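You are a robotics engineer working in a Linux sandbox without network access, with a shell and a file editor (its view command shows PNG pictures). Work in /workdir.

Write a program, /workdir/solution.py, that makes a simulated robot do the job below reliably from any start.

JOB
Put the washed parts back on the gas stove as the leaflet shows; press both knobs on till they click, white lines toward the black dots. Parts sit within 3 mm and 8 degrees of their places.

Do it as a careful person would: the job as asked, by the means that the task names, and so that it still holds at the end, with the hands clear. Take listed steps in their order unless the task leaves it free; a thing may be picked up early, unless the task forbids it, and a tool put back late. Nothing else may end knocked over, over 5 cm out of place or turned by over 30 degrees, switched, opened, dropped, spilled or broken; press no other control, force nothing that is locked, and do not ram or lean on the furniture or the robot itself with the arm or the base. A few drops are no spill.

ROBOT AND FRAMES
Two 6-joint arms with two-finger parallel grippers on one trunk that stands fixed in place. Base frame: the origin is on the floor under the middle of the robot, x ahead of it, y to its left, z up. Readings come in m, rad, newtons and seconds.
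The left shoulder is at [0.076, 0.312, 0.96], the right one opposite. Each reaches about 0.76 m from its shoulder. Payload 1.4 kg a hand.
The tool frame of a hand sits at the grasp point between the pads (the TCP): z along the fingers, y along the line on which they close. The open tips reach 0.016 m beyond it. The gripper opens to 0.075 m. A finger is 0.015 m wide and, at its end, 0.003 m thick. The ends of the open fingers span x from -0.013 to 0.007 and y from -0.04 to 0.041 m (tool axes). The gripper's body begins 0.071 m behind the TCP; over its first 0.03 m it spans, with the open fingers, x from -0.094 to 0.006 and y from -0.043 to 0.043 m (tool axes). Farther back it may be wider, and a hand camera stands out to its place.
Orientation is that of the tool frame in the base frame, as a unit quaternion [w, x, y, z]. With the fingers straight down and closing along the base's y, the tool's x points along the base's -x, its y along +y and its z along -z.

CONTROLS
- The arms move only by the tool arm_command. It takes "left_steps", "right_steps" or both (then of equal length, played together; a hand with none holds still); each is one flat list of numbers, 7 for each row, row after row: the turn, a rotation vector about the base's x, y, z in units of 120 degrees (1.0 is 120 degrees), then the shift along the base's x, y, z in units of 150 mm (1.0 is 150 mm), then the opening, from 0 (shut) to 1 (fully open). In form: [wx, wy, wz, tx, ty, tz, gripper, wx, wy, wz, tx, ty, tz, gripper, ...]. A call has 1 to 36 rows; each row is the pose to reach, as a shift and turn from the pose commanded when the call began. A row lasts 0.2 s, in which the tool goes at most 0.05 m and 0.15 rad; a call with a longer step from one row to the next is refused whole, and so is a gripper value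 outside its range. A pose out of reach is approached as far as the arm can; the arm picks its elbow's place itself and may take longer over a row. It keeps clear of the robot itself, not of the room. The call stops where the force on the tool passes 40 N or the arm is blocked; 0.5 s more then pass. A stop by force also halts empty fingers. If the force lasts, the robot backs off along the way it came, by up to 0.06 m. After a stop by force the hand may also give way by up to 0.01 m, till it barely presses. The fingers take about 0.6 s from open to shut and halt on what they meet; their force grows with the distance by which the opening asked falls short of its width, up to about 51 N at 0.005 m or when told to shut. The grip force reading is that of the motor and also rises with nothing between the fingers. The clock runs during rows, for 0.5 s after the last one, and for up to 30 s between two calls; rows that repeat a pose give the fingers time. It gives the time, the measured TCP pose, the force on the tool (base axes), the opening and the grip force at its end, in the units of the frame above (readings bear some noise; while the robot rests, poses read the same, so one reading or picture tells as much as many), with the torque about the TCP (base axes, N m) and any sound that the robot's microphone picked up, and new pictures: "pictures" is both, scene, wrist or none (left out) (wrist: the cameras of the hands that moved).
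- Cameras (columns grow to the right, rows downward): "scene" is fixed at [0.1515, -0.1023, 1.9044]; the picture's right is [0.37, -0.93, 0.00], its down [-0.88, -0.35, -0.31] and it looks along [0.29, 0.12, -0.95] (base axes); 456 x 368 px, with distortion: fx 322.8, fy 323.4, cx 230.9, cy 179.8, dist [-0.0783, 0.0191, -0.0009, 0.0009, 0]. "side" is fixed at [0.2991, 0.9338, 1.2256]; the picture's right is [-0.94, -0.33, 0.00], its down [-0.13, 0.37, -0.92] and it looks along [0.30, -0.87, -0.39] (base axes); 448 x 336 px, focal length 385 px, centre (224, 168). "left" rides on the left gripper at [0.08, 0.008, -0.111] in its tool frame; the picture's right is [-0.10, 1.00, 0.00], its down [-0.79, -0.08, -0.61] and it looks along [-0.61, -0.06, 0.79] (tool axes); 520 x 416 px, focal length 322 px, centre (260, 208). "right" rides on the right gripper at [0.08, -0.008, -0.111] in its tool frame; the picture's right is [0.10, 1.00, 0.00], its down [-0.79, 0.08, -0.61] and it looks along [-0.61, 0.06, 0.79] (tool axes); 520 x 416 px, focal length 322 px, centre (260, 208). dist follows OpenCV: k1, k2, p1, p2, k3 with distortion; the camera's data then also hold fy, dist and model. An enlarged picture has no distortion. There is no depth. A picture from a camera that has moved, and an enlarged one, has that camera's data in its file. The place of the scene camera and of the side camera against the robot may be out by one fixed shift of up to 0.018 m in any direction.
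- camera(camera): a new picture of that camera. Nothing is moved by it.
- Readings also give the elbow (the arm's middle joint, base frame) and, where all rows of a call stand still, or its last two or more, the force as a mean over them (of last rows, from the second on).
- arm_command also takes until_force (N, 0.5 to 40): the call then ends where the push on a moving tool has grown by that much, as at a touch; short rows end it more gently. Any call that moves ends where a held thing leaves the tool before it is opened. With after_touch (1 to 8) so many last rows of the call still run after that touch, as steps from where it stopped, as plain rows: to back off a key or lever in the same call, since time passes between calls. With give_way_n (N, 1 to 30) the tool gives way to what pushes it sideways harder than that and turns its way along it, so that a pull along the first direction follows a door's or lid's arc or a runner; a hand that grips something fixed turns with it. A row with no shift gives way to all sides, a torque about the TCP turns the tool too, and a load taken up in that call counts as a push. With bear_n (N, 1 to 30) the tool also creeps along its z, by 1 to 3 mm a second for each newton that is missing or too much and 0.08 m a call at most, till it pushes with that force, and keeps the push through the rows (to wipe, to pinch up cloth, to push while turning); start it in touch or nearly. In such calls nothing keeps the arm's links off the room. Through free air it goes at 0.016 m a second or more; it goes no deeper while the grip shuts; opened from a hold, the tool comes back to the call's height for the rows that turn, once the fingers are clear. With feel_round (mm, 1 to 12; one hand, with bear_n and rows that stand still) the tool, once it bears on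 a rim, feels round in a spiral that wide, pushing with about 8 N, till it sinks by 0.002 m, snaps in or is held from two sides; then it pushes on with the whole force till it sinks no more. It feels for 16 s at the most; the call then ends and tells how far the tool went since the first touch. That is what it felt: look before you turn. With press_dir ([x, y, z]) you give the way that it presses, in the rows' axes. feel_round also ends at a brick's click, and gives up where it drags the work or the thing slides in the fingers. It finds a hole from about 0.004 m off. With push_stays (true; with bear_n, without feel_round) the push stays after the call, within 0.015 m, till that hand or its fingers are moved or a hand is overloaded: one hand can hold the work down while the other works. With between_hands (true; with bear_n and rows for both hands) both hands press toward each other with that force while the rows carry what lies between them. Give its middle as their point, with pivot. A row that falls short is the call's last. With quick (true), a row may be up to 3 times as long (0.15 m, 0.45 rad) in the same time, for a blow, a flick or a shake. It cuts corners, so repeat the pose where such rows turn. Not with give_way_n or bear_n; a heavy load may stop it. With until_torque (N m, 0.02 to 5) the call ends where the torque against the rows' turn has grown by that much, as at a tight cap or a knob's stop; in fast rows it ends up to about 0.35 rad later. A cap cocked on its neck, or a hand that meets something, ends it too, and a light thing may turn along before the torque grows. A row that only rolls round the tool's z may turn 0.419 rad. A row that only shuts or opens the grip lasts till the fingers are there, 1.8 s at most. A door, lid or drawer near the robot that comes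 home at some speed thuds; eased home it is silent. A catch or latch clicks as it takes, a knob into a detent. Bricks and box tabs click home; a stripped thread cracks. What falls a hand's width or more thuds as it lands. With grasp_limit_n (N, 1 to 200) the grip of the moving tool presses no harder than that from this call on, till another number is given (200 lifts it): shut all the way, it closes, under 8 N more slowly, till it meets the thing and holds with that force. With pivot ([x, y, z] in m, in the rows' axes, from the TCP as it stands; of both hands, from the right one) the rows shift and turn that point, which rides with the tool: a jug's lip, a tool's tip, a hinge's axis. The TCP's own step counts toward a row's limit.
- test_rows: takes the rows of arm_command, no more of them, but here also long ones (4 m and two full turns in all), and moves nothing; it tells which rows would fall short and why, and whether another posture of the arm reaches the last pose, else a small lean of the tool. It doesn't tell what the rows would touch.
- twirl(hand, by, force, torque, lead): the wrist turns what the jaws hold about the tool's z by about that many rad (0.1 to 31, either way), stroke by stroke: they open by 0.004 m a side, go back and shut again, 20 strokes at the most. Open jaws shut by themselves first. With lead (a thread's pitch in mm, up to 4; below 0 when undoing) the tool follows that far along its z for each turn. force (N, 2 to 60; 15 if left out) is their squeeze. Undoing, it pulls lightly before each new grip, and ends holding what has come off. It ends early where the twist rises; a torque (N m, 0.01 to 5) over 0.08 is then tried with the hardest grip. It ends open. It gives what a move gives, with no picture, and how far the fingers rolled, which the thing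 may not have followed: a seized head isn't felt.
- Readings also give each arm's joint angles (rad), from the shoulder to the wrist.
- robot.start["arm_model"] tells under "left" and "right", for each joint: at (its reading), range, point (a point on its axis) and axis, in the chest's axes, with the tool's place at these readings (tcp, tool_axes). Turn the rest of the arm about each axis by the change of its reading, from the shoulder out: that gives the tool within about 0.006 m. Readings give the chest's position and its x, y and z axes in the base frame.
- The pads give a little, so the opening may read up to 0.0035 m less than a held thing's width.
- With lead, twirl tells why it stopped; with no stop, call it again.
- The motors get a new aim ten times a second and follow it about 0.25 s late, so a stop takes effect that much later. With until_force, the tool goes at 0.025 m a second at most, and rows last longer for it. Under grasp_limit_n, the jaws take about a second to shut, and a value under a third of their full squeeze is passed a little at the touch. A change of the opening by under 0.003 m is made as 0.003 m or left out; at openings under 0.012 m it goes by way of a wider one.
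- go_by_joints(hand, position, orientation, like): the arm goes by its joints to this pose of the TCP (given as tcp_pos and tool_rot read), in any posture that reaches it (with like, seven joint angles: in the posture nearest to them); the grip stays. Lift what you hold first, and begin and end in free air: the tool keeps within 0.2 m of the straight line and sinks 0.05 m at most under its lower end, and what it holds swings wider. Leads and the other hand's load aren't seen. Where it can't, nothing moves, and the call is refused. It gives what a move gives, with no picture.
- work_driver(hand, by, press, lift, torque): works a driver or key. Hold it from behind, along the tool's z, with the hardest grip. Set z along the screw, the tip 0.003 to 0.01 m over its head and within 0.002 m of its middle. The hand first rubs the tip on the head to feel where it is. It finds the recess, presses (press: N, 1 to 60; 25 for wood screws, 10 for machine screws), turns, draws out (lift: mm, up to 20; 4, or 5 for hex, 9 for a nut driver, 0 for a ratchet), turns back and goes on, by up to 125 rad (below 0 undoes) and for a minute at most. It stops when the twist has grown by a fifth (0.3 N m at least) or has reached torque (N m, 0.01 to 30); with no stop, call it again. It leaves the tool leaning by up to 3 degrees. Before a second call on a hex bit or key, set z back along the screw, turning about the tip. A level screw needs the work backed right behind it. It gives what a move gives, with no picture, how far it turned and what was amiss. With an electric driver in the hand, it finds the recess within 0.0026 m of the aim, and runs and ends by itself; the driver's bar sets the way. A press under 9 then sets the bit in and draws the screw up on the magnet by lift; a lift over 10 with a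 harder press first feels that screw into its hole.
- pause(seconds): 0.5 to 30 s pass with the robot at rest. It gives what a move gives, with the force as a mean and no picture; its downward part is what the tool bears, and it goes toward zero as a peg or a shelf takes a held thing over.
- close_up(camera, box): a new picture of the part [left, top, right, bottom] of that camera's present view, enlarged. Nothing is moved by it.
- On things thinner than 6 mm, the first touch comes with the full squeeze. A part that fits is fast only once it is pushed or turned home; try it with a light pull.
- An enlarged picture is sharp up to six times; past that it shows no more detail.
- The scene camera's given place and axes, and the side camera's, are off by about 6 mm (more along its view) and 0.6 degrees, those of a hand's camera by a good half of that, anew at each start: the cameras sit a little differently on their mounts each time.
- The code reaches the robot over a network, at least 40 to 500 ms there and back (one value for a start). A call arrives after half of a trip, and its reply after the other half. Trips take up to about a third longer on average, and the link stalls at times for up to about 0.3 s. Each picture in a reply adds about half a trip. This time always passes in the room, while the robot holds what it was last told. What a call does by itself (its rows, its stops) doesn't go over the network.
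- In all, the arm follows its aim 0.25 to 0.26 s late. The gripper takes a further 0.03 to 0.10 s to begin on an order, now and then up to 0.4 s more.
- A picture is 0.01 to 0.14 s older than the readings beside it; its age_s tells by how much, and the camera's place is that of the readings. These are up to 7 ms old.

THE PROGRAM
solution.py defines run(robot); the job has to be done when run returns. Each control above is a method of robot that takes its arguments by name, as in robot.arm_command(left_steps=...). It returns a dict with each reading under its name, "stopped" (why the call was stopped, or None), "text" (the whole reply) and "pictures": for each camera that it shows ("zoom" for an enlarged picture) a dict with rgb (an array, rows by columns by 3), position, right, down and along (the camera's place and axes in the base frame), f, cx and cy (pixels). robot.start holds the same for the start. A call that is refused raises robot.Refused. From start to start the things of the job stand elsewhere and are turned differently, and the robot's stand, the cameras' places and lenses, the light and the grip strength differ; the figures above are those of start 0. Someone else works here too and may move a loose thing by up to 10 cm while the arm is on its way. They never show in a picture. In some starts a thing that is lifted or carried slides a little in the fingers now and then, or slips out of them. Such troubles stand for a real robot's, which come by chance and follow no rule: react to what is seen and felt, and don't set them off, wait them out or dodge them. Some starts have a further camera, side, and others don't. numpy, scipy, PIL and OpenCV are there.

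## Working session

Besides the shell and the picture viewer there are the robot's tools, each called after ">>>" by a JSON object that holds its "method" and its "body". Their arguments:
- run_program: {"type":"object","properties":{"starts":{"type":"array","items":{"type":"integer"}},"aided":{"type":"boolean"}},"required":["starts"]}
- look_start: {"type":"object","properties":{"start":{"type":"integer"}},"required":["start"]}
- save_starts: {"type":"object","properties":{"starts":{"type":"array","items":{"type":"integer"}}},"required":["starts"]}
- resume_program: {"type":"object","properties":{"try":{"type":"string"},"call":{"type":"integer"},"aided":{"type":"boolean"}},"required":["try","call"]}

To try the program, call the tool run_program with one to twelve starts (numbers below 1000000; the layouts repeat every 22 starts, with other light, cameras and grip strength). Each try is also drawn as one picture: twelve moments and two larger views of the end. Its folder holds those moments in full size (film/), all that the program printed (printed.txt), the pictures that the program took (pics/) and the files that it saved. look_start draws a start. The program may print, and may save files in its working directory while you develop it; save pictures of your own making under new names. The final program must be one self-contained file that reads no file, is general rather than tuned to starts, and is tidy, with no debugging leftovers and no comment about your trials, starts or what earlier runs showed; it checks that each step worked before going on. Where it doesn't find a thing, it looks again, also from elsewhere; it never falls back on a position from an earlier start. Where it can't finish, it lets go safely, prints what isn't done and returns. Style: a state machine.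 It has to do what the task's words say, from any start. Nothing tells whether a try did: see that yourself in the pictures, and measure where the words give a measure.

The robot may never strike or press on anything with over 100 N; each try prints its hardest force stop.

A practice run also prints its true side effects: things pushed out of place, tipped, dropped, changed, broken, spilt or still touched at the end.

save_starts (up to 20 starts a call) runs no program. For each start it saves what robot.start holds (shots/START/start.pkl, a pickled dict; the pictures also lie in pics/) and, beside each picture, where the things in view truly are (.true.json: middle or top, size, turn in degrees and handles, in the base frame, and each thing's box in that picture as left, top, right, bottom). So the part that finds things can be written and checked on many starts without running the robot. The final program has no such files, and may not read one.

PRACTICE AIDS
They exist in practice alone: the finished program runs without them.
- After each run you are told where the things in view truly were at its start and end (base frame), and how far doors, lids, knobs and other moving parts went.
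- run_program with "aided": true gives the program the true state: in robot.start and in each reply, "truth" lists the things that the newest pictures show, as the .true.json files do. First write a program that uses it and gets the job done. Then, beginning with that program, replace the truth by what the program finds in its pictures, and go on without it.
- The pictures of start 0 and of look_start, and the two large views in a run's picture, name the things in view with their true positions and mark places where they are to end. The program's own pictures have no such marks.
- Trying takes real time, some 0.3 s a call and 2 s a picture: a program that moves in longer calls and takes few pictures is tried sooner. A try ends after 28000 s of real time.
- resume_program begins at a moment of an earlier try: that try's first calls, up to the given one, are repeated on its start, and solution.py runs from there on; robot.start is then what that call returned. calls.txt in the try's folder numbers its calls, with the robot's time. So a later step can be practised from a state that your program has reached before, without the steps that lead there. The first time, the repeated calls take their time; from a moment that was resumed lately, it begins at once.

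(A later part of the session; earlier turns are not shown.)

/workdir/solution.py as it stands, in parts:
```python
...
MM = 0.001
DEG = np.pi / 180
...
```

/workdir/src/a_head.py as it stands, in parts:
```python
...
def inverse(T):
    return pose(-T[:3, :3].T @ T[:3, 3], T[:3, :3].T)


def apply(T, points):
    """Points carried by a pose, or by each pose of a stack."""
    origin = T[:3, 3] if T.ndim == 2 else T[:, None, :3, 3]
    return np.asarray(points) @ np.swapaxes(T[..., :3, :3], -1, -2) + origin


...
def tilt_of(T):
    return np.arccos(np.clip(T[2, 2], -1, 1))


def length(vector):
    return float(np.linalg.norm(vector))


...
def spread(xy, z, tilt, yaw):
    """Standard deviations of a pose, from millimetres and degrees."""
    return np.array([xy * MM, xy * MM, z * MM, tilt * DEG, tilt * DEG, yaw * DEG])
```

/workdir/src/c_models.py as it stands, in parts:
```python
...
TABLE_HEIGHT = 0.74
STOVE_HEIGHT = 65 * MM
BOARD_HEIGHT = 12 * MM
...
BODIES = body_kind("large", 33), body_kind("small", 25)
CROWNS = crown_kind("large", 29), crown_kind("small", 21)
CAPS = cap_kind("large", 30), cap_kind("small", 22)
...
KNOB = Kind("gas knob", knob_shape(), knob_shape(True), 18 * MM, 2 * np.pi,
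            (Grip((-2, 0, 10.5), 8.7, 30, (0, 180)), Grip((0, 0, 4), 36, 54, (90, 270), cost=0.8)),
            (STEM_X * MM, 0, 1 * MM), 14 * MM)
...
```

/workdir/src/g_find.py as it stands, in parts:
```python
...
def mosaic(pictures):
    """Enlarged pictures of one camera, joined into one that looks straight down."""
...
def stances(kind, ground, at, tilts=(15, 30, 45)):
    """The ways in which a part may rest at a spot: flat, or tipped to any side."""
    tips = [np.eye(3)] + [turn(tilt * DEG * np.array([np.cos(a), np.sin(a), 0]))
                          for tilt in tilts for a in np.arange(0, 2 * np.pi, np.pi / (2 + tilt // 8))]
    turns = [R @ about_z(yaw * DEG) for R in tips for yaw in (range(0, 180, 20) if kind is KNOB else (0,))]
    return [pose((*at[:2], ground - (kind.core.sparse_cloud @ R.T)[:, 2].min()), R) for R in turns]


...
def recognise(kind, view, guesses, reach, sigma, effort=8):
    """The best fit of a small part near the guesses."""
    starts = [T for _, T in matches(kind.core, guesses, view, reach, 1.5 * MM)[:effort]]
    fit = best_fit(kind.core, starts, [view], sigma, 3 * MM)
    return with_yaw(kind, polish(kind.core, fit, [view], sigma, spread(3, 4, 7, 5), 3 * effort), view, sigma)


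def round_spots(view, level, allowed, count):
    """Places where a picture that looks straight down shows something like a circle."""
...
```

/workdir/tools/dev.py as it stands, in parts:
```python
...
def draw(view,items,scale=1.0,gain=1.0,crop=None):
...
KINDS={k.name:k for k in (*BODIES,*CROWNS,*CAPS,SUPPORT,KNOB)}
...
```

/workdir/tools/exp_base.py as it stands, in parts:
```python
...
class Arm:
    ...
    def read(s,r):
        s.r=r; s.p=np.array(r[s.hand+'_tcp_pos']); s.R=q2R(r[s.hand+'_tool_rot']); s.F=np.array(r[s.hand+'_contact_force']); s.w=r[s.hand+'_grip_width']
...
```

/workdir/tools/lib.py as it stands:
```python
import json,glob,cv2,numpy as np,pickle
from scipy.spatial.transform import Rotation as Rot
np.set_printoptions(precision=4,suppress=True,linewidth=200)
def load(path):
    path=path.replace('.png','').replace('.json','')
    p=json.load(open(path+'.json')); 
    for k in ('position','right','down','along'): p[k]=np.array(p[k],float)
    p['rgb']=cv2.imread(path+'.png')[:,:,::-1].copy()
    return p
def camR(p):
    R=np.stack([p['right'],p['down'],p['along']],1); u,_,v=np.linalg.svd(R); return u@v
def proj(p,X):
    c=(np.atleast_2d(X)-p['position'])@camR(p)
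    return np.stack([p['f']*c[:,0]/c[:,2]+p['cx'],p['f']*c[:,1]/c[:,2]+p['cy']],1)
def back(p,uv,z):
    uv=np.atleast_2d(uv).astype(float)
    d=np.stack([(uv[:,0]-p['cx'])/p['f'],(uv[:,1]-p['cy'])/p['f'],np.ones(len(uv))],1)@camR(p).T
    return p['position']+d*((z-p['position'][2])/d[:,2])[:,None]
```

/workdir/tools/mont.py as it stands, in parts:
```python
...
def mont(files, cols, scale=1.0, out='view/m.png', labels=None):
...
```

```bash
cd /workdir && cat src/g_find.py dev/spy.py dev/collect.py tools/dev.py tools/truth.py; cat /tmp/t3.py; cat /tmp/t6.py
```

```text
# ---------------------------------------------------------------- finding things

WORK_AREA = (0.33, 0.87), (-0.74, 0.62)
SURVEY_SCALE = 900          # pixels per metre on the table


def survey_boxes(picture):
    """Overlapping parts of the scene camera's view that together cover the work area."""
    view = View(picture)
    spots = lattice(*WORK_AREA, (TABLE_HEIGHT,), 0.03)
    local = (spots - view.eye) @ view.camera[:3, :3]
    pixels = cv2.projectPoints(local, np.zeros(3), np.zeros(3),
                               np.array([[view.focal, 0, view.centre[0]], [0, view.focal, view.centre[1]], [0, 0, 1]]),
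                               np.array(picture.get("dist", np.zeros(5)), float))[0][:, 0]
    half = view.size / 2 * view.scale(spots.mean(0)) / SURVEY_SCALE
    middles = lattice(*zip(half, view.size - half), (0,), 6)[:, :2]
    covers = np.all(abs(middles[:, None] - pixels) < 0.9 * half, 2)
    left, worth, boxes = covers.any(0), 1 / np.maximum(covers.sum(0), 1), []
    while left.any():
        best = np.argmax(covers[:, left] @ worth[left] ** 2)
        left &= ~covers[best]
        boxes.append(np.r_[middles[best] - half, middles[best] + half].tolist())
    return boxes


def mosaic(pictures):
    """Enlarged pictures of one camera, joined into one that looks straight down."""
    tiles = [View(picture) for picture in pictures]
    eye, (xs, ys) = tiles[0].eye, WORK_AREA
    size = np.array([np.ptp(ys) + 0.04, np.ptp(xs) + 0.04]) * SURVEY_SCALE
    whole = View(dict(position=eye, right=(0, -1, 0), down=(-1, 0, 0), along=(0, 0, -1), f=SURVEY_SCALE * (eye[2] - TABLE_HEIGHT),
                      cx=(ys[1] + 0.02 - eye[1]) * SURVEY_SCALE, cy=(xs[1] + 0.02 - eye[0]) * SURVEY_SCALE,
                      rgb=np.zeros((int(size[1]), int(size[0]), 3), np.float32)))
    grid = np.dstack(np.meshgrid(*map(np.arange, whole.size)))
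    rays = np.dstack([(grid - whole.centre) / whole.focal, np.ones(grid.shape[:2])]) @ whole.camera[:3, :3].T
    total, weights = np.zeros_like(whole.rgb), np.full(grid.shape[:2], 1e-6, np.float32)
    for tile in tiles:
        pixels = tile.project(eye + rays).astype(np.float32)
        weight = np.clip(np.minimum(pixels, tile.size - 1 - pixels).min(2), 0, 60) ** 2
        logs = np.log(cv2.remap(tile.rgb, pixels, None, cv2.INTER_CUBIC) + np.float32(25))
        shared = (weight > 4) & (weights > 4)
        if shared.sum() > 500:
            logs += np.median(total[shared] / weights[shared, None] - logs[shared])
        total += logs * weight[..., None]
        weights += weight
    whole.rgb = np.where(weights[..., None] > 0.01, np.exp(total / weights[..., None]) - 25, 100).astype(np.float32)
    return whole


def at_height(T, view, z):
    """A pose slid along the camera's ray to a height."""
    ray = T[:3, 3] - view.eye
    return shifted(T, ray * (z - T[2, 3]) / ray[2])


def matches(shape, guesses, view, reach, cell, count=1):
    """Each guess slid over the picture at its own height: (score, pose) pairs, the best first."""
    found = [(score, pose(at_height(swung(T, view, shift), view, T[2, 3])[:3, 3], T[:3, :3]))
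             for T in guesses for score, shift in best_shifts(shape, T, view, reach, cell, count)]
    return sorted(found, key=lambda pair: -pair[0])


def find_stove(view):
    guesses = [pose((0.6, 0, TABLE_HEIGHT + STOVE_HEIGHT + dz), about_z(yaw * DEG))
               for yaw in range(-24, 25, 3) for dz in (-0.02, 0.02)]
    starts = [T for _, T in matches(STOVE, guesses, view, 0.35, 4 * MM)[:4]]
    return best_fit(STOVE, starts, [view], spread(20, 30, 0.01, 3), 8 * MM)


def refind_stove(stove, views, doubt):
    """Fit the stove in pictures from a camera whose pose is in doubt by this covariance."""
    sigma, error = spread(20, 20, 4, 4), np.sqrt(np.trace(doubt[:3, :3]))
    fit = refine(STOVE, stove, views, sigma, window=np.clip(2 * error, 2.5 * MM, 8 * MM), rounds=12)
    if fit.score > 0.6 or (fit.score > 0.45 and error < 3 * MM):
        return fit
    steps = np.random.default_rng(0).multivariate_normal(np.zeros(6), doubt + np.diag(spread(2, 2, 0.5, 0.5) ** 2), 80)
    found = [(score, swung(T, views[0], shift)) for T in (nudged(stove, step) for step in steps)
             for score, shift in best_shifts(STOVE, T, views[0], np.clip(2 * error, 0.01, 0.05), 3 * MM)]
    starts = [refine(STOVE, T, views, sigma, window=10 * MM).pose for _, T in sorted(found, key=lambda pair: -pair[0])[:6]]
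    return best_fit(STOVE, starts + [fit.pose], views, sigma, 5 * MM)


def find_boards(view, stove):
    """The best fitting board on each side of the stove."""
    boards = []
    for side in (1, -1):
        middle = apply(stove, (-0.04, 0.335 * side, BOARD_HEIGHT - STOVE_HEIGHT))
        guesses = [pose(middle, about_z(yaw_of(stove) + yaw * DEG)) for yaw in range(-30, 31, 2)]
        starts = [T for _, T in matches(BOARD_EDGES, guesses, view, 0.12, 3 * MM)[:5]]
        boards.append(best_fit(BOARD_EDGES, starts, [view], spread(10, 1, 0.01, 3), 6 * MM))
    return boards


def stances(kind, ground, at, tilts=(15, 30, 45)):
    """The ways in which a part may rest at a spot: flat, or tipped to any side."""
    tips = [np.eye(3)] + [turn(tilt * DEG * np.array([np.cos(a), np.sin(a), 0]))
                          for tilt in tilts for a in np.arange(0, 2 * np.pi, np.pi / (2 + tilt // 8))]
    turns = [R @ about_z(yaw * DEG) for R in tips for yaw in (range(0, 180, 20) if kind is KNOB else (0,))]
    return [pose((*at[:2], ground - (kind.core.sparse_cloud @ R.T)[:, 2].min()), R) for R in turns]


def brightness(view, T, xs, ys, z):
    pixels = view.project(apply(T, lattice(xs, ys, (z,)) * MM)).astype(np.float32)
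    return float(np.median(cv2.remap(view.rgb, pixels[None], None, cv2.INTER_LINEAR).mean(2))) + 10


def white_line_ahead(view, T):
    """Above zero where the knob's fin is brighter at its front end than at its back."""
    return np.log(brightness(view, T, (4, 15), (-1, 1), 24) / brightness(view, T, (-15, -4), (-1, 1), 24))


def with_yaw(kind, fit, view, sigma):
    """From a fit of a part's core, the fit of the whole part at its best yaw."""
    if not kind.period:
        return fit
    yaws = (0, 180) if kind is KNOB else range(0, 360, 6)
    guesses = [fit.pose @ pose(rotation=about_z(yaw * DEG)) for yaw in yaws]
    if kind is KNOB:
        fits = [refine(kind.shape, T, [view], sigma, window=1.5 * MM) for T in guesses]
        return max(fits, key=lambda f: f.merit + 30 * white_line_ahead(view, f.pose))
    guesses.sort(key=lambda T: -refine(kind.shape, T, [view], sigma, rounds=1, window=2.5 * MM).merit)
    return best_fit(kind.shape, guesses[:4], [view], sigma, 2.5 * MM)


def recognise(kind, view, guesses, reach, sigma, effort=8):
    """The best fit of a small part near the guesses."""
    starts = [T for _, T in matches(kind.core, guesses, view, reach, 1.5 * MM)[:effort]]
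    fit = best_fit(kind.core, starts, [view], sigma, 3 * MM)
    return with_yaw(kind, polish(kind.core, fit, [view], sigma, spread(3, 4, 7, 5), 3 * effort), view, sigma)


def round_spots(view, level, allowed, count):
    """Places where a picture that looks straight down shows something like a circle."""
    directions = view.field(2)
    scores = np.zeros(directions.shape[:2], np.float32)
    for radius in np.arange(11, 35, 1.5) * MM * view.scale(np.array([*view.eye[:2], level])) / 2:
        v, u = np.mgrid[-20:21, -20:21]
        ring, angle = np.exp(-2 * (np.hypot(u, v) - radius) ** 2), 2 * np.arctan2(v, u)
        match = sum(cv2.filter2D(directions[..., k], -1, ring * wave(angle) / ring.sum()) for k, wave in enumerate((np.cos, np.sin)))
        scores = np.maximum(scores, match)
    spots = []
    while len(spots) < count:
        _, score, _, at = cv2.minMaxLoc(scores)
        if score < 0.15:
            break
        cv2.circle(scores, at, 7, 0.0, -1)
        spot = view.on_level(np.array(at) * 2.0, level)
        if allowed(spot):
            spots.append(spot)
    return spots


def find_supports(view, table):
    """Fits of a pan support all over a picture that looks straight down."""
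    fits = []
    for side in (1, -1):
        middle = (0.62, np.mean(WORK_AREA[1]) + 0.35 * side, table + BOARD_HEIGHT / 2)
        guesses = [pose(middle, about_z(yaw * DEG)) for yaw in range(0, 90, 3)]
        for _, T in matches(SUPPORT.shape, guesses, view, 0.3, 3 * MM)[:3]:
            fits.append(fit_support(T, [view], 6 * MM))
    return fits


def fit_support(guess, views, reach):
    """Fit a pan support, whose thin bars can hold a fit one edge off, from many starts."""
    sigma = spread(8, 5, 4, 4)
    tips = [np.array([0, 0, 0, x, y, z]) * DEG for x, y, z in itertools.product((-4, 0, 4), (-4, 0, 4), (-2, 0, 2))]
    starts = [T for _, T in matches(SUPPORT.shape, [nudged(guess, tip) for tip in tips], views[0], reach, 2 * MM)[:5]]
    fit = best_fit(SUPPORT.shape, starts, views, sigma, 4 * MM, guess)
    return polish(SUPPORT.shape, fit, views, sigma, spread(3, 3, 2, 1.5), 12, guess)


import pickle, time as _time
np.set_printoptions(precision=4,suppress=True,linewidth=200)
class Spy:
    def __init__(s,robot):
        s.robot=robot; s.start=robot.start; s.Refused=robot.Refused; s.calls=[]; s.t0=_time.time(); s.wait=0
    def __getattr__(s,name):
        f=getattr(s.robot,name)
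        def g(**kw):
            t=_time.time(); r=f(**kw); s.wait+=_time.time()-t
            s.calls.append(dict(name=name,kw=kw,wall=_time.time()-t,reply={k:v for k,v in r.items() if k not in('pictures',)}))
            return r
        return g
    def dump(s):
        pickle.dump(s.calls,open('calls.pkl','wb')); print('wall',round(_time.time()-s.t0),'waited',round(s.wait),'cpu',round(_time.process_time()))
import pickle
np.set_printoptions(precision=4,suppress=True,linewidth=200)
def sight_stove(arm, stove, views):
    arm.aim(views)
    doubt = arm.doubt_at(stove[:3, 3]); fit=refind_stove(stove,views,doubt)
    print(arm.name,'stove',round(fit.score,2),'doubt',round(np.sqrt(np.trace(doubt[:3,:3]))*1000,1),(difference(fit.pose,stove)/spread(1,1,1,1)).round(1))
    if fit.score>0.45: arm.learn(stove, fit.pose, fit.covariance+np.diag(spread(.2,.2,.05,.05)**2))
def run(robot):
    robot=Spy(robot)
    arms=[Arm(robot,n) for n in ('left','right')]
    flat=Terrain(TABLE_HEIGHT+0.1); LOG=dict(looks=[])
    def park(a,terr): return a.travel(facing((0.1,0.52*a.sign,1.0),70*DEG*a.sign,0),terr,opening=75)
    for a in arms:
        print('mount',a.find_mount([robot.start['pictures'][a.name]]),(difference(a.mount,np.eye(4))/spread(1,1,1,1)).round(1)); park(a,flat)
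    pics=[]; truth=[]
    for b in survey_boxes(robot.start['pictures']['scene']):
        r=robot.close_up(camera='scene',box=b); pics.append(r['pictures']['zoom'])
        for t in r.get('truth') or []:
            if not any(t['name']==o['name'] and np.allclose(t['centre'],o['centre'],atol=0.01) for o in truth): truth.append(t)
    v=mosaic(pics); f=find_stove(v); S=f.pose; print('stove',f.score,S[:3,3],len(pics),len(truth)); LOG.update(tiles=pics,truth=truth,stove=S)
    terr=Terrain(S[2,3]-STOVE_HEIGHT+0.012); terr.add_slab(apply(S,np.array(PLATE)*MM)); terr.add_cloud(apply(S,STOVE.cloud))
    y0=0.05*round(min(t['centre'][1] for t in truth if t['name']=='stove parts board')/0.05+6.7) if any(t['name']=='stove parts board' for t in truth) else 0.05*round(S[1,3]/0.05)
    y0=0.05*round(S[1,3]/0.05)
    off=S[:3,3]-(0.621,y0,0.805); LOG['off']=off
    things=[t for t in truth if any(k in t['name'] for k in ('body','crown','cap','support','knob'))]
    for t in things:
        c=np.array(t['centre'])+off; r=max(t['size'][:2])*(0.7 if 'support' in t['name'] else 0.5)
        terr.add_slab(np.array([(c[0]+r*np.cos(a),c[1]+r*np.sin(a),t['foot_top_z'][1]+off[2]) for a in np.arange(12)*np.pi/6]))
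    for a in arms:
        for x,y,z,h,l in ((-0.12,0.12,0.11,-25,18),(-0.12,0.02,0.08,-60,22),(-0.09,0.07,0.09,0,32)):
            r=a.travel(facing(apply(S,(x,y*a.sign,z)),h*DEG*a.sign,l*DEG),terr,pictures='wrist')
            if r: print('stopped',r)
            sight_stove(a,S,[View(a.picture())])
        mine=sorted([t for t in things if (t['centre'][1]-y0)*a.sign>0],key=lambda t:t['centre'][1]*a.sign)
        for t in mine:
            c=np.array(t['centre'])+off; az=np.arctan2(c[1]-a.base[1],c[0]-a.base[0]); sup='support' in t['name']
            if sup: c2=c-0.064*np.array([np.cos(az),np.sin(az),-0.3])
            else: c2=c
            for l in range(10,60,5):
                G=facing(c2,az,l*DEG)
                if a.strain(G)<0.7: break
            P=G@pose((0,0,-0.065)); r=a.travel(P,terr)
            if r: print('stopped',r)
            rad=0.11 if sup else max(t['size'])*0.5+0.012
            z=a.close_up(c+rad*np.array([[1,0,0],[-1,0,0],[0,1,0],[0,-1,0],[0,0,.6],[0,0,-.6]]))
            vw=a.aim([View(z)])[0]
            LOG['looks'].append(dict(t=t,pic=z,camera=vw.camera,tool=a.tool,hand=a.name,doubt=a.doubt_at(c),reading=a.reading,lean=l))
        park(a,terr)
    robot.dump(); pickle.dump(LOG,open('log.pkl','wb'))
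import sys,os,glob,pickle,json,time
sys.path.insert(0,'/workdir/tools')
for _f in sorted(glob.glob('/workdir/src/*.py')): exec(compile(open(_f).read(),_f,'exec'))
from lib import load
from mont import mont
np.set_printoptions(precision=4,suppress=True,linewidth=200)
def draw(view,items,scale=1.0,gain=1.0,crop=None):
    im=cv2.resize(np.clip(255*(view.rgb[:,:,::-1]/255.)**(1/gain),0,255).astype(np.uint8),None,fx=scale,fy=scale,interpolation=cv2.INTER_CUBIC)
    allp=[]
    for k,(shape,T) in enumerate(items):
        P,t=view.visible_edges(shape,T)
        if len(P)==0: continue
        px,n=view.trace(T,P,t); allp.append(px)
        for p in px: cv2.circle(im,tuple(np.round(((p+0.5)*scale-0.5)*8).astype(int)),7,[(0,255,0),(255,0,255),(255,255,0),(0,128,255)][k%4],-1,cv2.LINE_AA,3)
    if crop and allp:
        px=allp[0]*scale; c=(px.min(0)+px.max(0))/2; h=max((px.max(0)-px.min(0)).max()*0.65,20)
        M=np.array([[crop/2/h,0,crop/2-c[0]*crop/2/h],[0,crop/2/h,crop/2-c[1]*crop/2/h]])
        im=cv2.warpAffine(im,M,(crop,crop))
    return im
def bundle(build,par,free,obs,sig=None,iters=6,window=1.0,verbose=True):
    """obs: list of [views,T]; refine the shape's parameters and all poses"""
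    par=dict(par); sig=spread(20,20,10,10) if sig is None else sig
    for it in range(iters):
        shape=build(**par); H=np.zeros((len(free),)*2); g=np.zeros(len(free)); sc=[]
        alts=[build(**(par|{k:par[k]+1e-4})) for k in free]
        for o in obs:
            f=refine(shape,o[1],o[0],sig,window=window*MM,rounds=5); o[1]=T=f.pose; sc.append(f.score)
            A=np.zeros((6+len(free),)*2); b=np.zeros(6+len(free))
            for view in o[0]:
                eye=apply(inverse(T),view.eye)
                def raw(s):
                    h=s.hides; s.hides=lambda p,e,margin=0: np.zeros(len(p),bool); r=s.edges(eye); s.hides=h; return r
                P,t=raw(shape); keep=~shape.hides(P,eye,-0.12*MM); W=apply(T,P); keep&=view.inside(view.project(W))&((W-view.eye)@view.camera[:3,2]>0.03)
                for scr,pl,m in view.screens: keep&=~scr.hides(apply(inverse(pl),W),apply(inverse(pl),view.eye),m)
                if keep.sum()<8: continue
                px,n=view.trace(T,P[keep],t[keep]); s=view.scale(W[keep].mean(0))
                off,fa=view.nearest_edges(px,n,max(2.0,window*MM*s*(1 if it<iters-2 else 0.5)))
                J=[]
                for k in range(6):
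                    e=np.zeros(6); e[k]=1e-6; J.append(np.sum((view.project(apply(nudged(T,e),P[keep]))-px)*n,1)/1e-6)
                for a in alts:
                    Q=raw(a)[0]
                    J.append(np.sum((view.project(apply(T,Q[keep]))-px)*n,1)/1e-4 if len(Q)==len(P) else 0*off)
                J=np.array(J).T; A+=J.T@(fa[:,None]*J); b+=J.T@(fa*off)
            A[:6,:6]+=np.diag(sig**-2.0); K=A[6:,:6]@np.linalg.inv(A[:6,:6])
            H+=A[6:,6:]-K@A[:6,6:]; g+=b[6:]-K@b[:6]
        C=np.linalg.inv(H+np.eye(len(free))*0.3); d=C@g
        for k,x in zip(free,d): par[k]+=x
    if verbose: print('scores',np.round(sc,2)); print(', '.join(f'{k}={par[k]:.2f}±{s:.2f}' for k,s in zip(free,np.sqrt(np.diag(C)))))
    return par
KINDS={k.name:k for k in (*BODIES,*CROWNS,*CAPS,SUPPORT,KNOB)}
def wristview(l):
    v=View(l['pic']); v.camera=l['camera']; v.screens=[(hand_screen(75),l['tool'],1.5*MM)]; return v
def centre_of(kind,T):
    c=kind.shape.cloud; return apply(T,(c.min(0)+c.max(0))/2)
import json,glob,sys,pickle
def things(s):
    out=[]
    for c in ['scene','side','left','right']:
        try: T=json.load(open(f'shots/{s}/pics/000_{c}.true.json'))['things']
        except Exception: continue
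        for t in T:
            if not any(t['name']==o['name'] and t['centre']==o['centre'] for o in out): out.append(t)
    return out
if __name__=='__main__':
    import collections
    D=collections.defaultdict(list)
    for s in range(24):
        for t in things(s):
            n=t['name']
            if n in('pan support','gas knob'): n+=' L' if t['centre'][1]>0 else ' R'
            D[n].append((s,t))
    for n,l in D.items():
        print(n, l[0][1]['size'])
        print('  '+' | '.join(f"{s}: {t['centre'][0]:.3f} {t['centre'][1]:.3f} {t['foot_top_z'][0]:.3f}-{t['foot_top_z'][1]:.3f} y{t['yaw']:.0f} t{t['tilt']}" for s,t in l))
exec(open('/workdir/tools/dev.py').read())
ims=[]
for st in (0,8,12,2):
    v=mosaic([load(f) for f in sorted(glob.glob(f'runs/008_start{st}/pics/*zoom.png'))]); t1=time.time()
    f=find_stove(v); B=find_boards(v,f.pose); S=f.pose; table=S[2,3]-STOVE_HEIGHT
    print(st,[(round(b.score,2),(b.pose[:3,3]-S[:3,3]).round(3),round(yaw_of(b.pose)/DEG,1)) for b in B])
    t=time.time()
    def allowed(p):
        x,y,_=apply(inverse(S),p); return -0.27<x<0.24 and abs(y)<0.57 and not (x>-0.15 and abs(y)<0.2)
    spots=round_spots(v,table+0.025,allowed,24); items=[]
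    res=[]
    for p in spots:
        r=[(recognise(k,v,stances(k,table+0.006,p),9*MM,spread(5,5,6,10),0.2),k) for k in (*BODIES,*CROWNS,*CAPS,KNOB)]
        r.sort(key=lambda a:-a[0].score); res.append((p,r))
    for p,r in res:
        if r[0][0].score>0.4: print('  ',p[:2].round(3),[(k.name[:1]+k.name.split()[-1],round(f.score,2),round(tilt_of(f.pose)/DEG)) for f,k in r[:3]]); items.append((r[0][1].shape,r[0][0].pose))
    t1=time.time(); sup=find_supports(v,table); print('  sup',[(round(f.score,2),f.pose[:3,3].round(3),round(tilt_of(f.pose)/DEG)) for f in sup],len(spots),round(t1-t,1),round(time.time()-t1,1))
    v.rgb=np.clip(v.rgb/np.percentile(v.rgb,99)*255,0,255)
    ims.append(draw(v,items+[(SUPPORT.shape,f.pose) for f in sup[::3]]+[(BOARD_EDGES,b.pose) for b in B],0.75))
mont(ims,2)
exec(open('/workdir/tools/dev.py').read())
ims=[]; out={}
for st in map(int,sys.argv[1:]):
    L=pickle.load(open(glob.glob(f'runs/01[1-9]_start{st}/log.pkl')[0],'rb')); row=[]
    for l in L['looks']:
        t=l['t']; k=KINDS[t['name']]; v=wristview(l); L["off"][2]=L["stove"][2,3]-0.8095; c=np.array(t['centre'])+L['off']; t0=time.time()
        ground=(0.752 if t['foot_top_z'][0]>0.746 else 0.74)+L['off'][2]
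        if k is SUPPORT: f=fit_support(pose((*c[:2],c[2]-0.029),about_z(t['yaw']*DEG)),[v],15*MM)
        else: f=recognise(k,v,stances(k,ground,c),12*MM,spread(8,8,6,10))
        e=(centre_of(k,f.pose)-c)*1000; dy=wrap(yaw_of(f.pose)-(t['yaw']+90)*DEG,k.period)/DEG if k.period else 0
        bad=abs(tilt_of(f.pose)/DEG-t['tilt'])>3 or abs(dy)>5 or length(e)>15 or f.score<0.45
        row.append(f"{k.name[0]+k.name.split()[-1][:3]} {f.score:.2f} {f.merit:.0f} t{tilt_of(f.pose)/DEG:.0f}/{t['tilt']} y{dy:.0f} {e.round().astype(int)}"+('!!' if bad else ''))
        if bad: ims.append(draw(v,[(k.shape,f.pose)],0.6,1.5))
        out[st,len(row)]=(k.name,f.pose,f.score,c,ground,t)
    print(st," | ".join(r for r in row if "!!" in r or "kno" in r or "cap" in r))
pickle.dump(out,open(f'/tmp/poses{sys.argv[1]}.pkl','wb'))
if ims: mont(ims[:24],6)
```

View /workdir/start0/pics/000_scene.png

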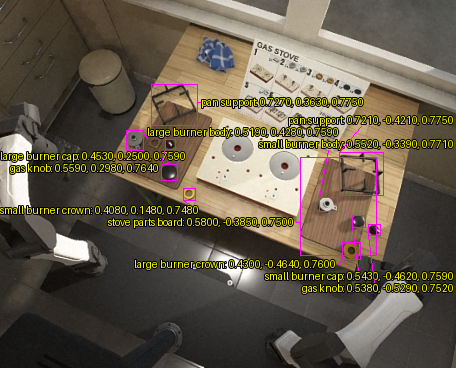

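```bash
cd /workdir && rm -f view/m.png && cat > /tmp/v1.py <<'E'
exec(open('/workdir/tools/dev.py').read())
ims=[]
for st in (1,2,12,21):
    L=pickle.load(open(f'runs/011_start{st}/log.pkl','rb')); v=mosaic(L['tiles'])
    v.rgb=np.clip(v.rgb/np.percentile(v.rgb,99)*255,0,255)
    ims.append(draw(v,[],0.75))
mont(ims,2)
E
python /tmp/v1.py; cat tools/mont.py; ls runs/011_start1; cat runs/011_start1/calls.txt | head -20
```

```text
import sys, cv2, numpy as np
def mont(files, cols, scale=1.0, out='view/m.png', labels=None):
    ims=[cv2.imread(f) if isinstance(f,str) else f for f in files]
    ims=[cv2.resize(i,None,fx=scale,fy=scale,interpolation=cv2.INTER_CUBIC if scale>1 else cv2.INTER_AREA) for i in ims]
    h=max(i.shape[0] for i in ims); w=max(i.shape[1] for i in ims)
    rows=(len(ims)+cols-1)//cols
    M=np.zeros((rows*h,cols*w,3),np.uint8)
    for k,i in enumerate(ims):
        r,c=divmod(k,cols)
        M[r*h:r*h+i.shape[0],c*w:c*w+i.shape[1]]=i
        lab = labels[k] if labels else (files[k].replace('/pics','').replace('.png','')[-24:] if isinstance(files[k],str) else '')
        cv2.putText(M,lab,(c*w+3,r*h+14),cv2.FONT_HERSHEY_SIMPLEX,0.45,(0,255,0),1)
    cv2.imwrite(out,M)
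if __name__=='__main__':
    mont(sys.argv[4:],int(sys.argv[2]),float(sys.argv[3]),sys.argv[1])
calls.pkl
calls.txt
film
film.png
log.pkl
pics
printed.txt
solution.py
1 4.5 s arm_command
2 9.3 s arm_command
3 9.6 s close_up
4 9.8 s close_up
5 10.0 s close_up
6 10.1 s close_up
7 10.3 s close_up
8 10.5 s close_up
9 10.7 s close_up
10 10.8 s close_up
11 11.0 s close_up
12 11.2 s close_up
13 18.4 s arm_command
14 21.6 s arm_command
15 24.7 s arm_command
16 27.5 s arm_command
17 27.6 s close_up
18 29.3 s arm_command
19 29.4 s close_up
20 31.7 s arm_command
```

View /workdir/view/m.png

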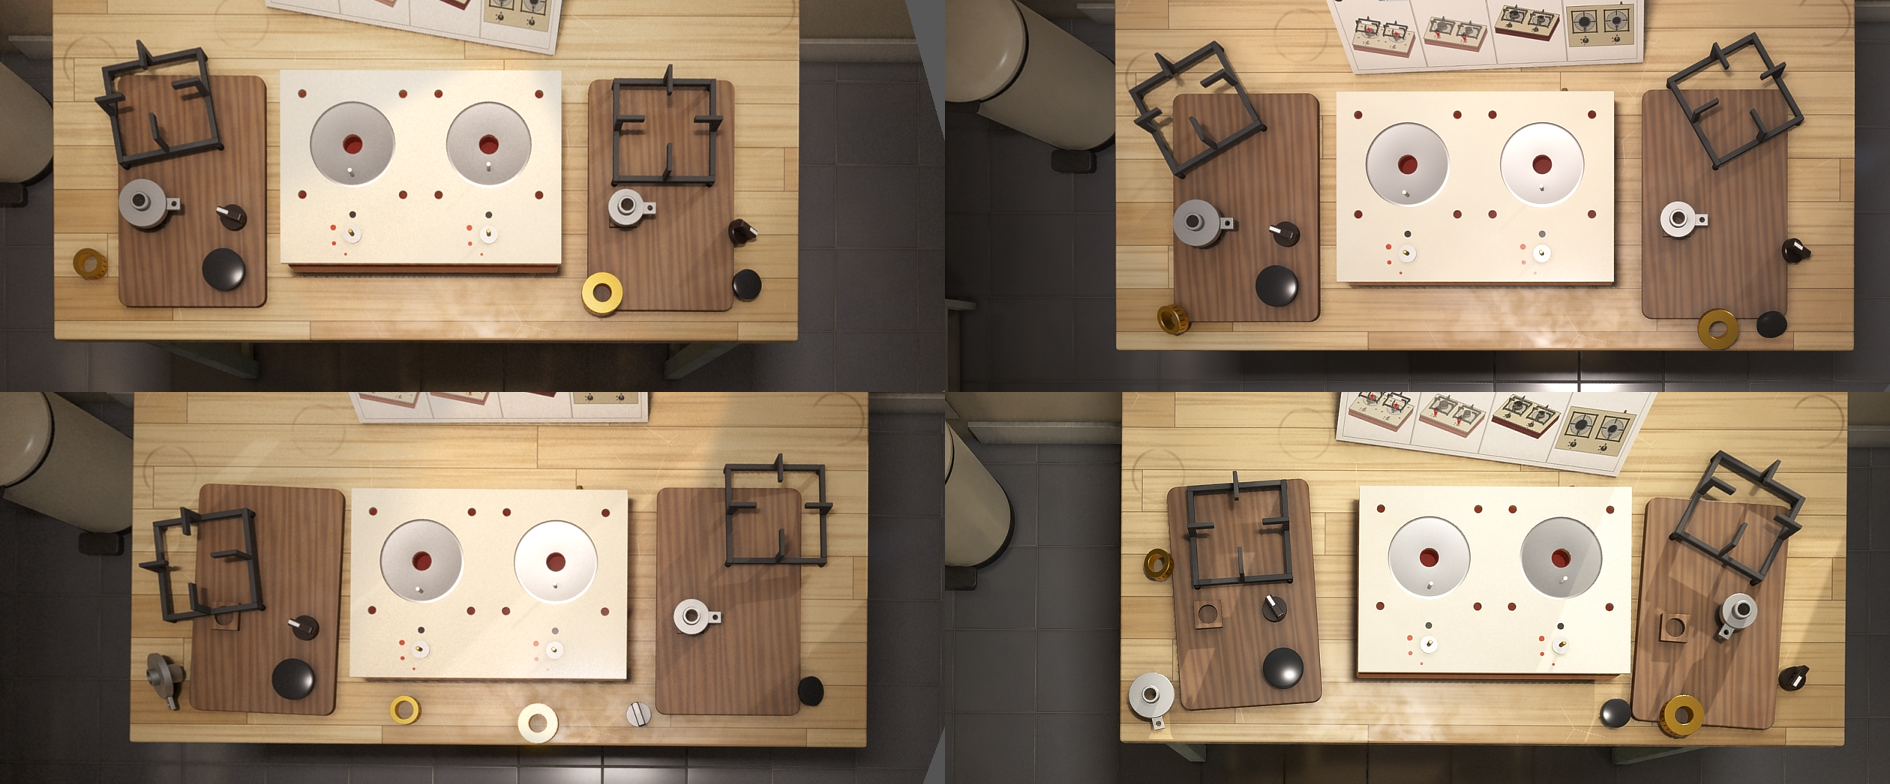

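```bash
cd /workdir && sed -i 's/^STOVE_HEIGHT = 65 \* MM/STOVE_HEIGHT = 69 * MM/' src/c_models.py && cat > /tmp/t7.py <<'E'
exec(open('/workdir/tools/dev.py').read())
SM=(*BODIES,*CROWNS,*CAPS,KNOB)
def short(k): return k.name[0]+k.name.split()[-1][:3]
for st in map(int,sys.argv[1:]):
    L=pickle.load(open(f'runs/011_start{st}/log.pkl','rb')); v=mosaic(L['tiles']); S=L['stove']; table=S[2,3]-STOVE_HEIGHT
    off=L['off'].copy(); off[2]=S[2,3]-0.8095
    T=[t for t in L['truth'] if t['name'] in KINDS and 'support' not in t['name']]
    def allowed(p):
        x,y,_=apply(inverse(S),p); return -0.27<x<0.24 and abs(y)<0.57 and not (x>-0.15 and abs(y)<0.2)
    t0=time.time(); spots=round_spots(v,table+0.025,allowed,24)
    print(st,len(spots))
    for i,p in enumerate(spots):
        near=[t for t in T if length((np.array(t['centre'])+off-p)[:2])<0.025]
        r=[(recognise(k,v,stances(k,table+0.006,p,(20,40) if k is not KNOB else (30,)),10*MM,spread(5,5,6,10),2),k) for k in SM]
        r.sort(key=lambda a:-a[0].merit)
        if near or r[0][0].merit>45: print('  ',i,(short(KINDS[near[0]['name']])+' t%d'%near[0]['tilt']) if near else '--',p[:2].round(2),' '.join(f"{short(k)}:{f.merit:.0f}/{f.score:.2f}/t{tilt_of(f.pose)/DEG:.0f}" for f,k in r[:3]))
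    print('   time',round(time.time()-t0))
E
(python /tmp/t7.py 12 1 > /tmp/o1.txt &  python /tmp/t7.py 21 14 > /tmp/o2.txt; wait); cat /tmp/o1.txt /tmp/o2.txt
```

```text
12 24
   0 lcap t0 [0.46 0.19] lcap:122/0.81/t3 lcro:78/0.60/t25 scap:31/0.44/t23
   1 scap t29 [ 0.44 -0.55] scap:66/0.70/t53 scro:11/0.32/t11 lcap:10/0.36/t43
   2 scro t0 [0.42 0.03] scro:170/0.85/t1 scap:73/0.84/t16 gkno:39/0.42/t15
   3 lcro t0 [ 0.4  -0.16] lcro:147/0.86/t9 sbod:97/0.61/t9 lcap:83/0.69/t13
   4 sbod t0 [ 0.55 -0.38] sbod:155/0.66/t4 lcro:54/0.47/t19 lcap:37/0.45/t21
   5 lcap t0 [0.46 0.17] lcap:121/0.81/t2 lcro:65/0.49/t1 scap:34/0.46/t25
   6 gkno t0 [0.53 0.17] gkno:92/0.60/t7 scap:24/0.43/t37 lcap:10/0.37/t35
   10 gkno t0 [ 0.41 -0.31] gkno:58/0.54/t10 scap:20/0.42/t37 scro:7/0.31/t12
   15 lbod t46 [0.47 0.35] lbod:100/0.50/t46 scro:22/0.53/t61 scap:21/0.43/t40
   21 lbod t46 [0.47 0.39] scap:16/0.33/t48 lcap:10/0.39/t41 gkno:4/0.33/t54
   time 57
1 24
   0 lcro t0 [ 0.44 -0.25] lcro:204/0.87/t3 sbod:106/0.60/t16 lcap:87/0.71/t15
   1 scap t12 [ 0.45 -0.45] scap:75/0.72/t20 scro:37/0.47/t18 lcap:24/0.40/t37
   2 lcap t0 [0.47 0.29] lcap:121/0.80/t3 lcro:73/0.58/t27 scap:34/0.47/t28
   3 lbod t0 [0.57 0.4 ] lbod:230/0.67/t2 lcap:44/0.47/t53 lcro:34/0.38/t45
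   4 sbod t0 [ 0.56 -0.28] sbod:154/0.61/t1 lcro:76/0.53/t10 scap:43/0.58/t25
   5 scro t0 [0.49 0.48] scro:139/0.75/t2 scap:81/0.86/t35 lcap:20/0.40/t21
   6 lcap t0 [0.47 0.27] lcap:120/0.80/t3 lcro:73/0.57/t27 scap:34/0.46/t26
   7 scro t0 [0.48 0.47] scap:81/0.87/t35 scro:65/0.53/t33 lcap:18/0.39/t20
   8 gkno t0 [0.55 0.27] gkno:95/0.60/t1 scap:36/0.49/t33 scro:0/0.37/t29
   9 gkno t34 [ 0.53 -0.44] gkno:72/0.58/t39 scap:27/0.44/t29 scro:15/0.37/t24
   12 lcro t0 [ 0.43 -0.24] lcro:203/0.87/t4 sbod:109/0.61/t16 lcap:87/0.71/t16
   14 lbod t0 [0.56 0.39] lbod:230/0.67/t2 lcap:51/0.59/t35 lcro:34/0.38/t45
   18 sbod t0 [ 0.58 -0.28] sbod:125/0.62/t21 lcro:58/0.46/t49 scap:43/0.59/t25
   21 sbod t0 [ 0.57 -0.29] sbod:129/0.65/t22 lcap:44/0.48/t52 lcro:32/0.39/t14
   time 55
21 24
   0 lcap t0 [0.47 0.13] lcap:120/0.92/t11 lcro:97/0.55/t10 scap:40/0.52/t42
   1 scap t0 [ 0.41 -0.34] scap:78/0.84/t23 scro:48/0.47/t25 lcap:24/0.41/t25
   2 lcap t0 [0.48 0.14] lcap:120/0.92/t11 lcro:91/0.62/t11 scap:41/0.51/t40
   3 lcro t0 [ 0.41 -0.44] lcro:202/0.82/t1 lcap:90/0.78/t30 lbod:62/0.45/t9
   4 scro t19 [0.63 0.32] scro:150/0.80/t17 scap:70/0.81/t23 sbod:36/0.51/t19
   5 sbod t0 [ 0.56 -0.53] sbod:192/0.65/t1 scro:32/0.46/t40 lcap:29/0.42/t13
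   6 lbod t0 [0.44 0.33] lbod:195/0.69/t2 lcap:61/0.67/t16 lcro:36/0.41/t25
   7 gkno t0 [ 0.46 -0.6 ] gkno:90/0.59/t1 scro:20/0.34/t33 scap:16/0.40/t60
   9 -- [ 0.53 -0.43] scro:50/0.43/t13 scap:25/0.42/t43 gkno:23/0.45/t23
   10 gkno t0 [0.56 0.15] gkno:80/0.69/t12 scap:40/0.51/t34 scro:25/0.41/t15
   11 scap t0 [ 0.41 -0.33] scap:78/0.84/t22 scro:48/0.50/t25 lcap:4/0.33/t35
   12 lcro t0 [ 0.4  -0.43] lcro:203/0.82/t1 lcap:90/0.78/t29 lbod:62/0.45/t9
   time 50
14 24
   0 lcap t0 [0.45 0.22] lcap:106/0.89/t16 lcro:93/0.52/t11 scap:47/0.57/t43
   1 lcap t0 [0.46 0.23] lcap:106/0.89/t16 lcro:94/0.51/t11 scap:44/0.54/t42
   2 lcro t0 [ 0.56 -0.47] lcro:238/0.90/t1 lcap:107/0.76/t19 scap:22/0.52/t39
   3 sbod t0 [ 0.56 -0.34] sbod:204/0.68/t1 lbod:36/0.40/t35 lcap:35/0.44/t12
   4 scro t0 [0.59 0.42] scro:156/0.82/t1 scap:77/0.80/t28 lcap:33/0.45/t32
   5 scap t14 [ 0.4  -0.44] scap:79/0.71/t25 scro:44/0.52/t36 lcap:30/0.44/t16
   6 gkno t0 [0.55 0.25] gkno:109/0.71/t1 scap:35/0.49/t21 scro:28/0.41/t39
   7 gkno t0 [ 0.44 -0.51] gkno:108/0.67/t4 scap:30/0.46/t22 scro:19/0.42/t37
   9 sbod t0 [ 0.55 -0.33] sbod:204/0.68/t1 scap:58/0.60/t9 lcap:35/0.44/t12
   10 lcro t0 [ 0.55 -0.46] lcap:107/0.76/t19 lcro:81/0.50/t37 scap:22/0.53/t35
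   18 lbod t46 [0.42 0.43] lbod:113/0.54/t45 lcro:36/0.36/t39 lcap:31/0.42/t30
   time 42
```

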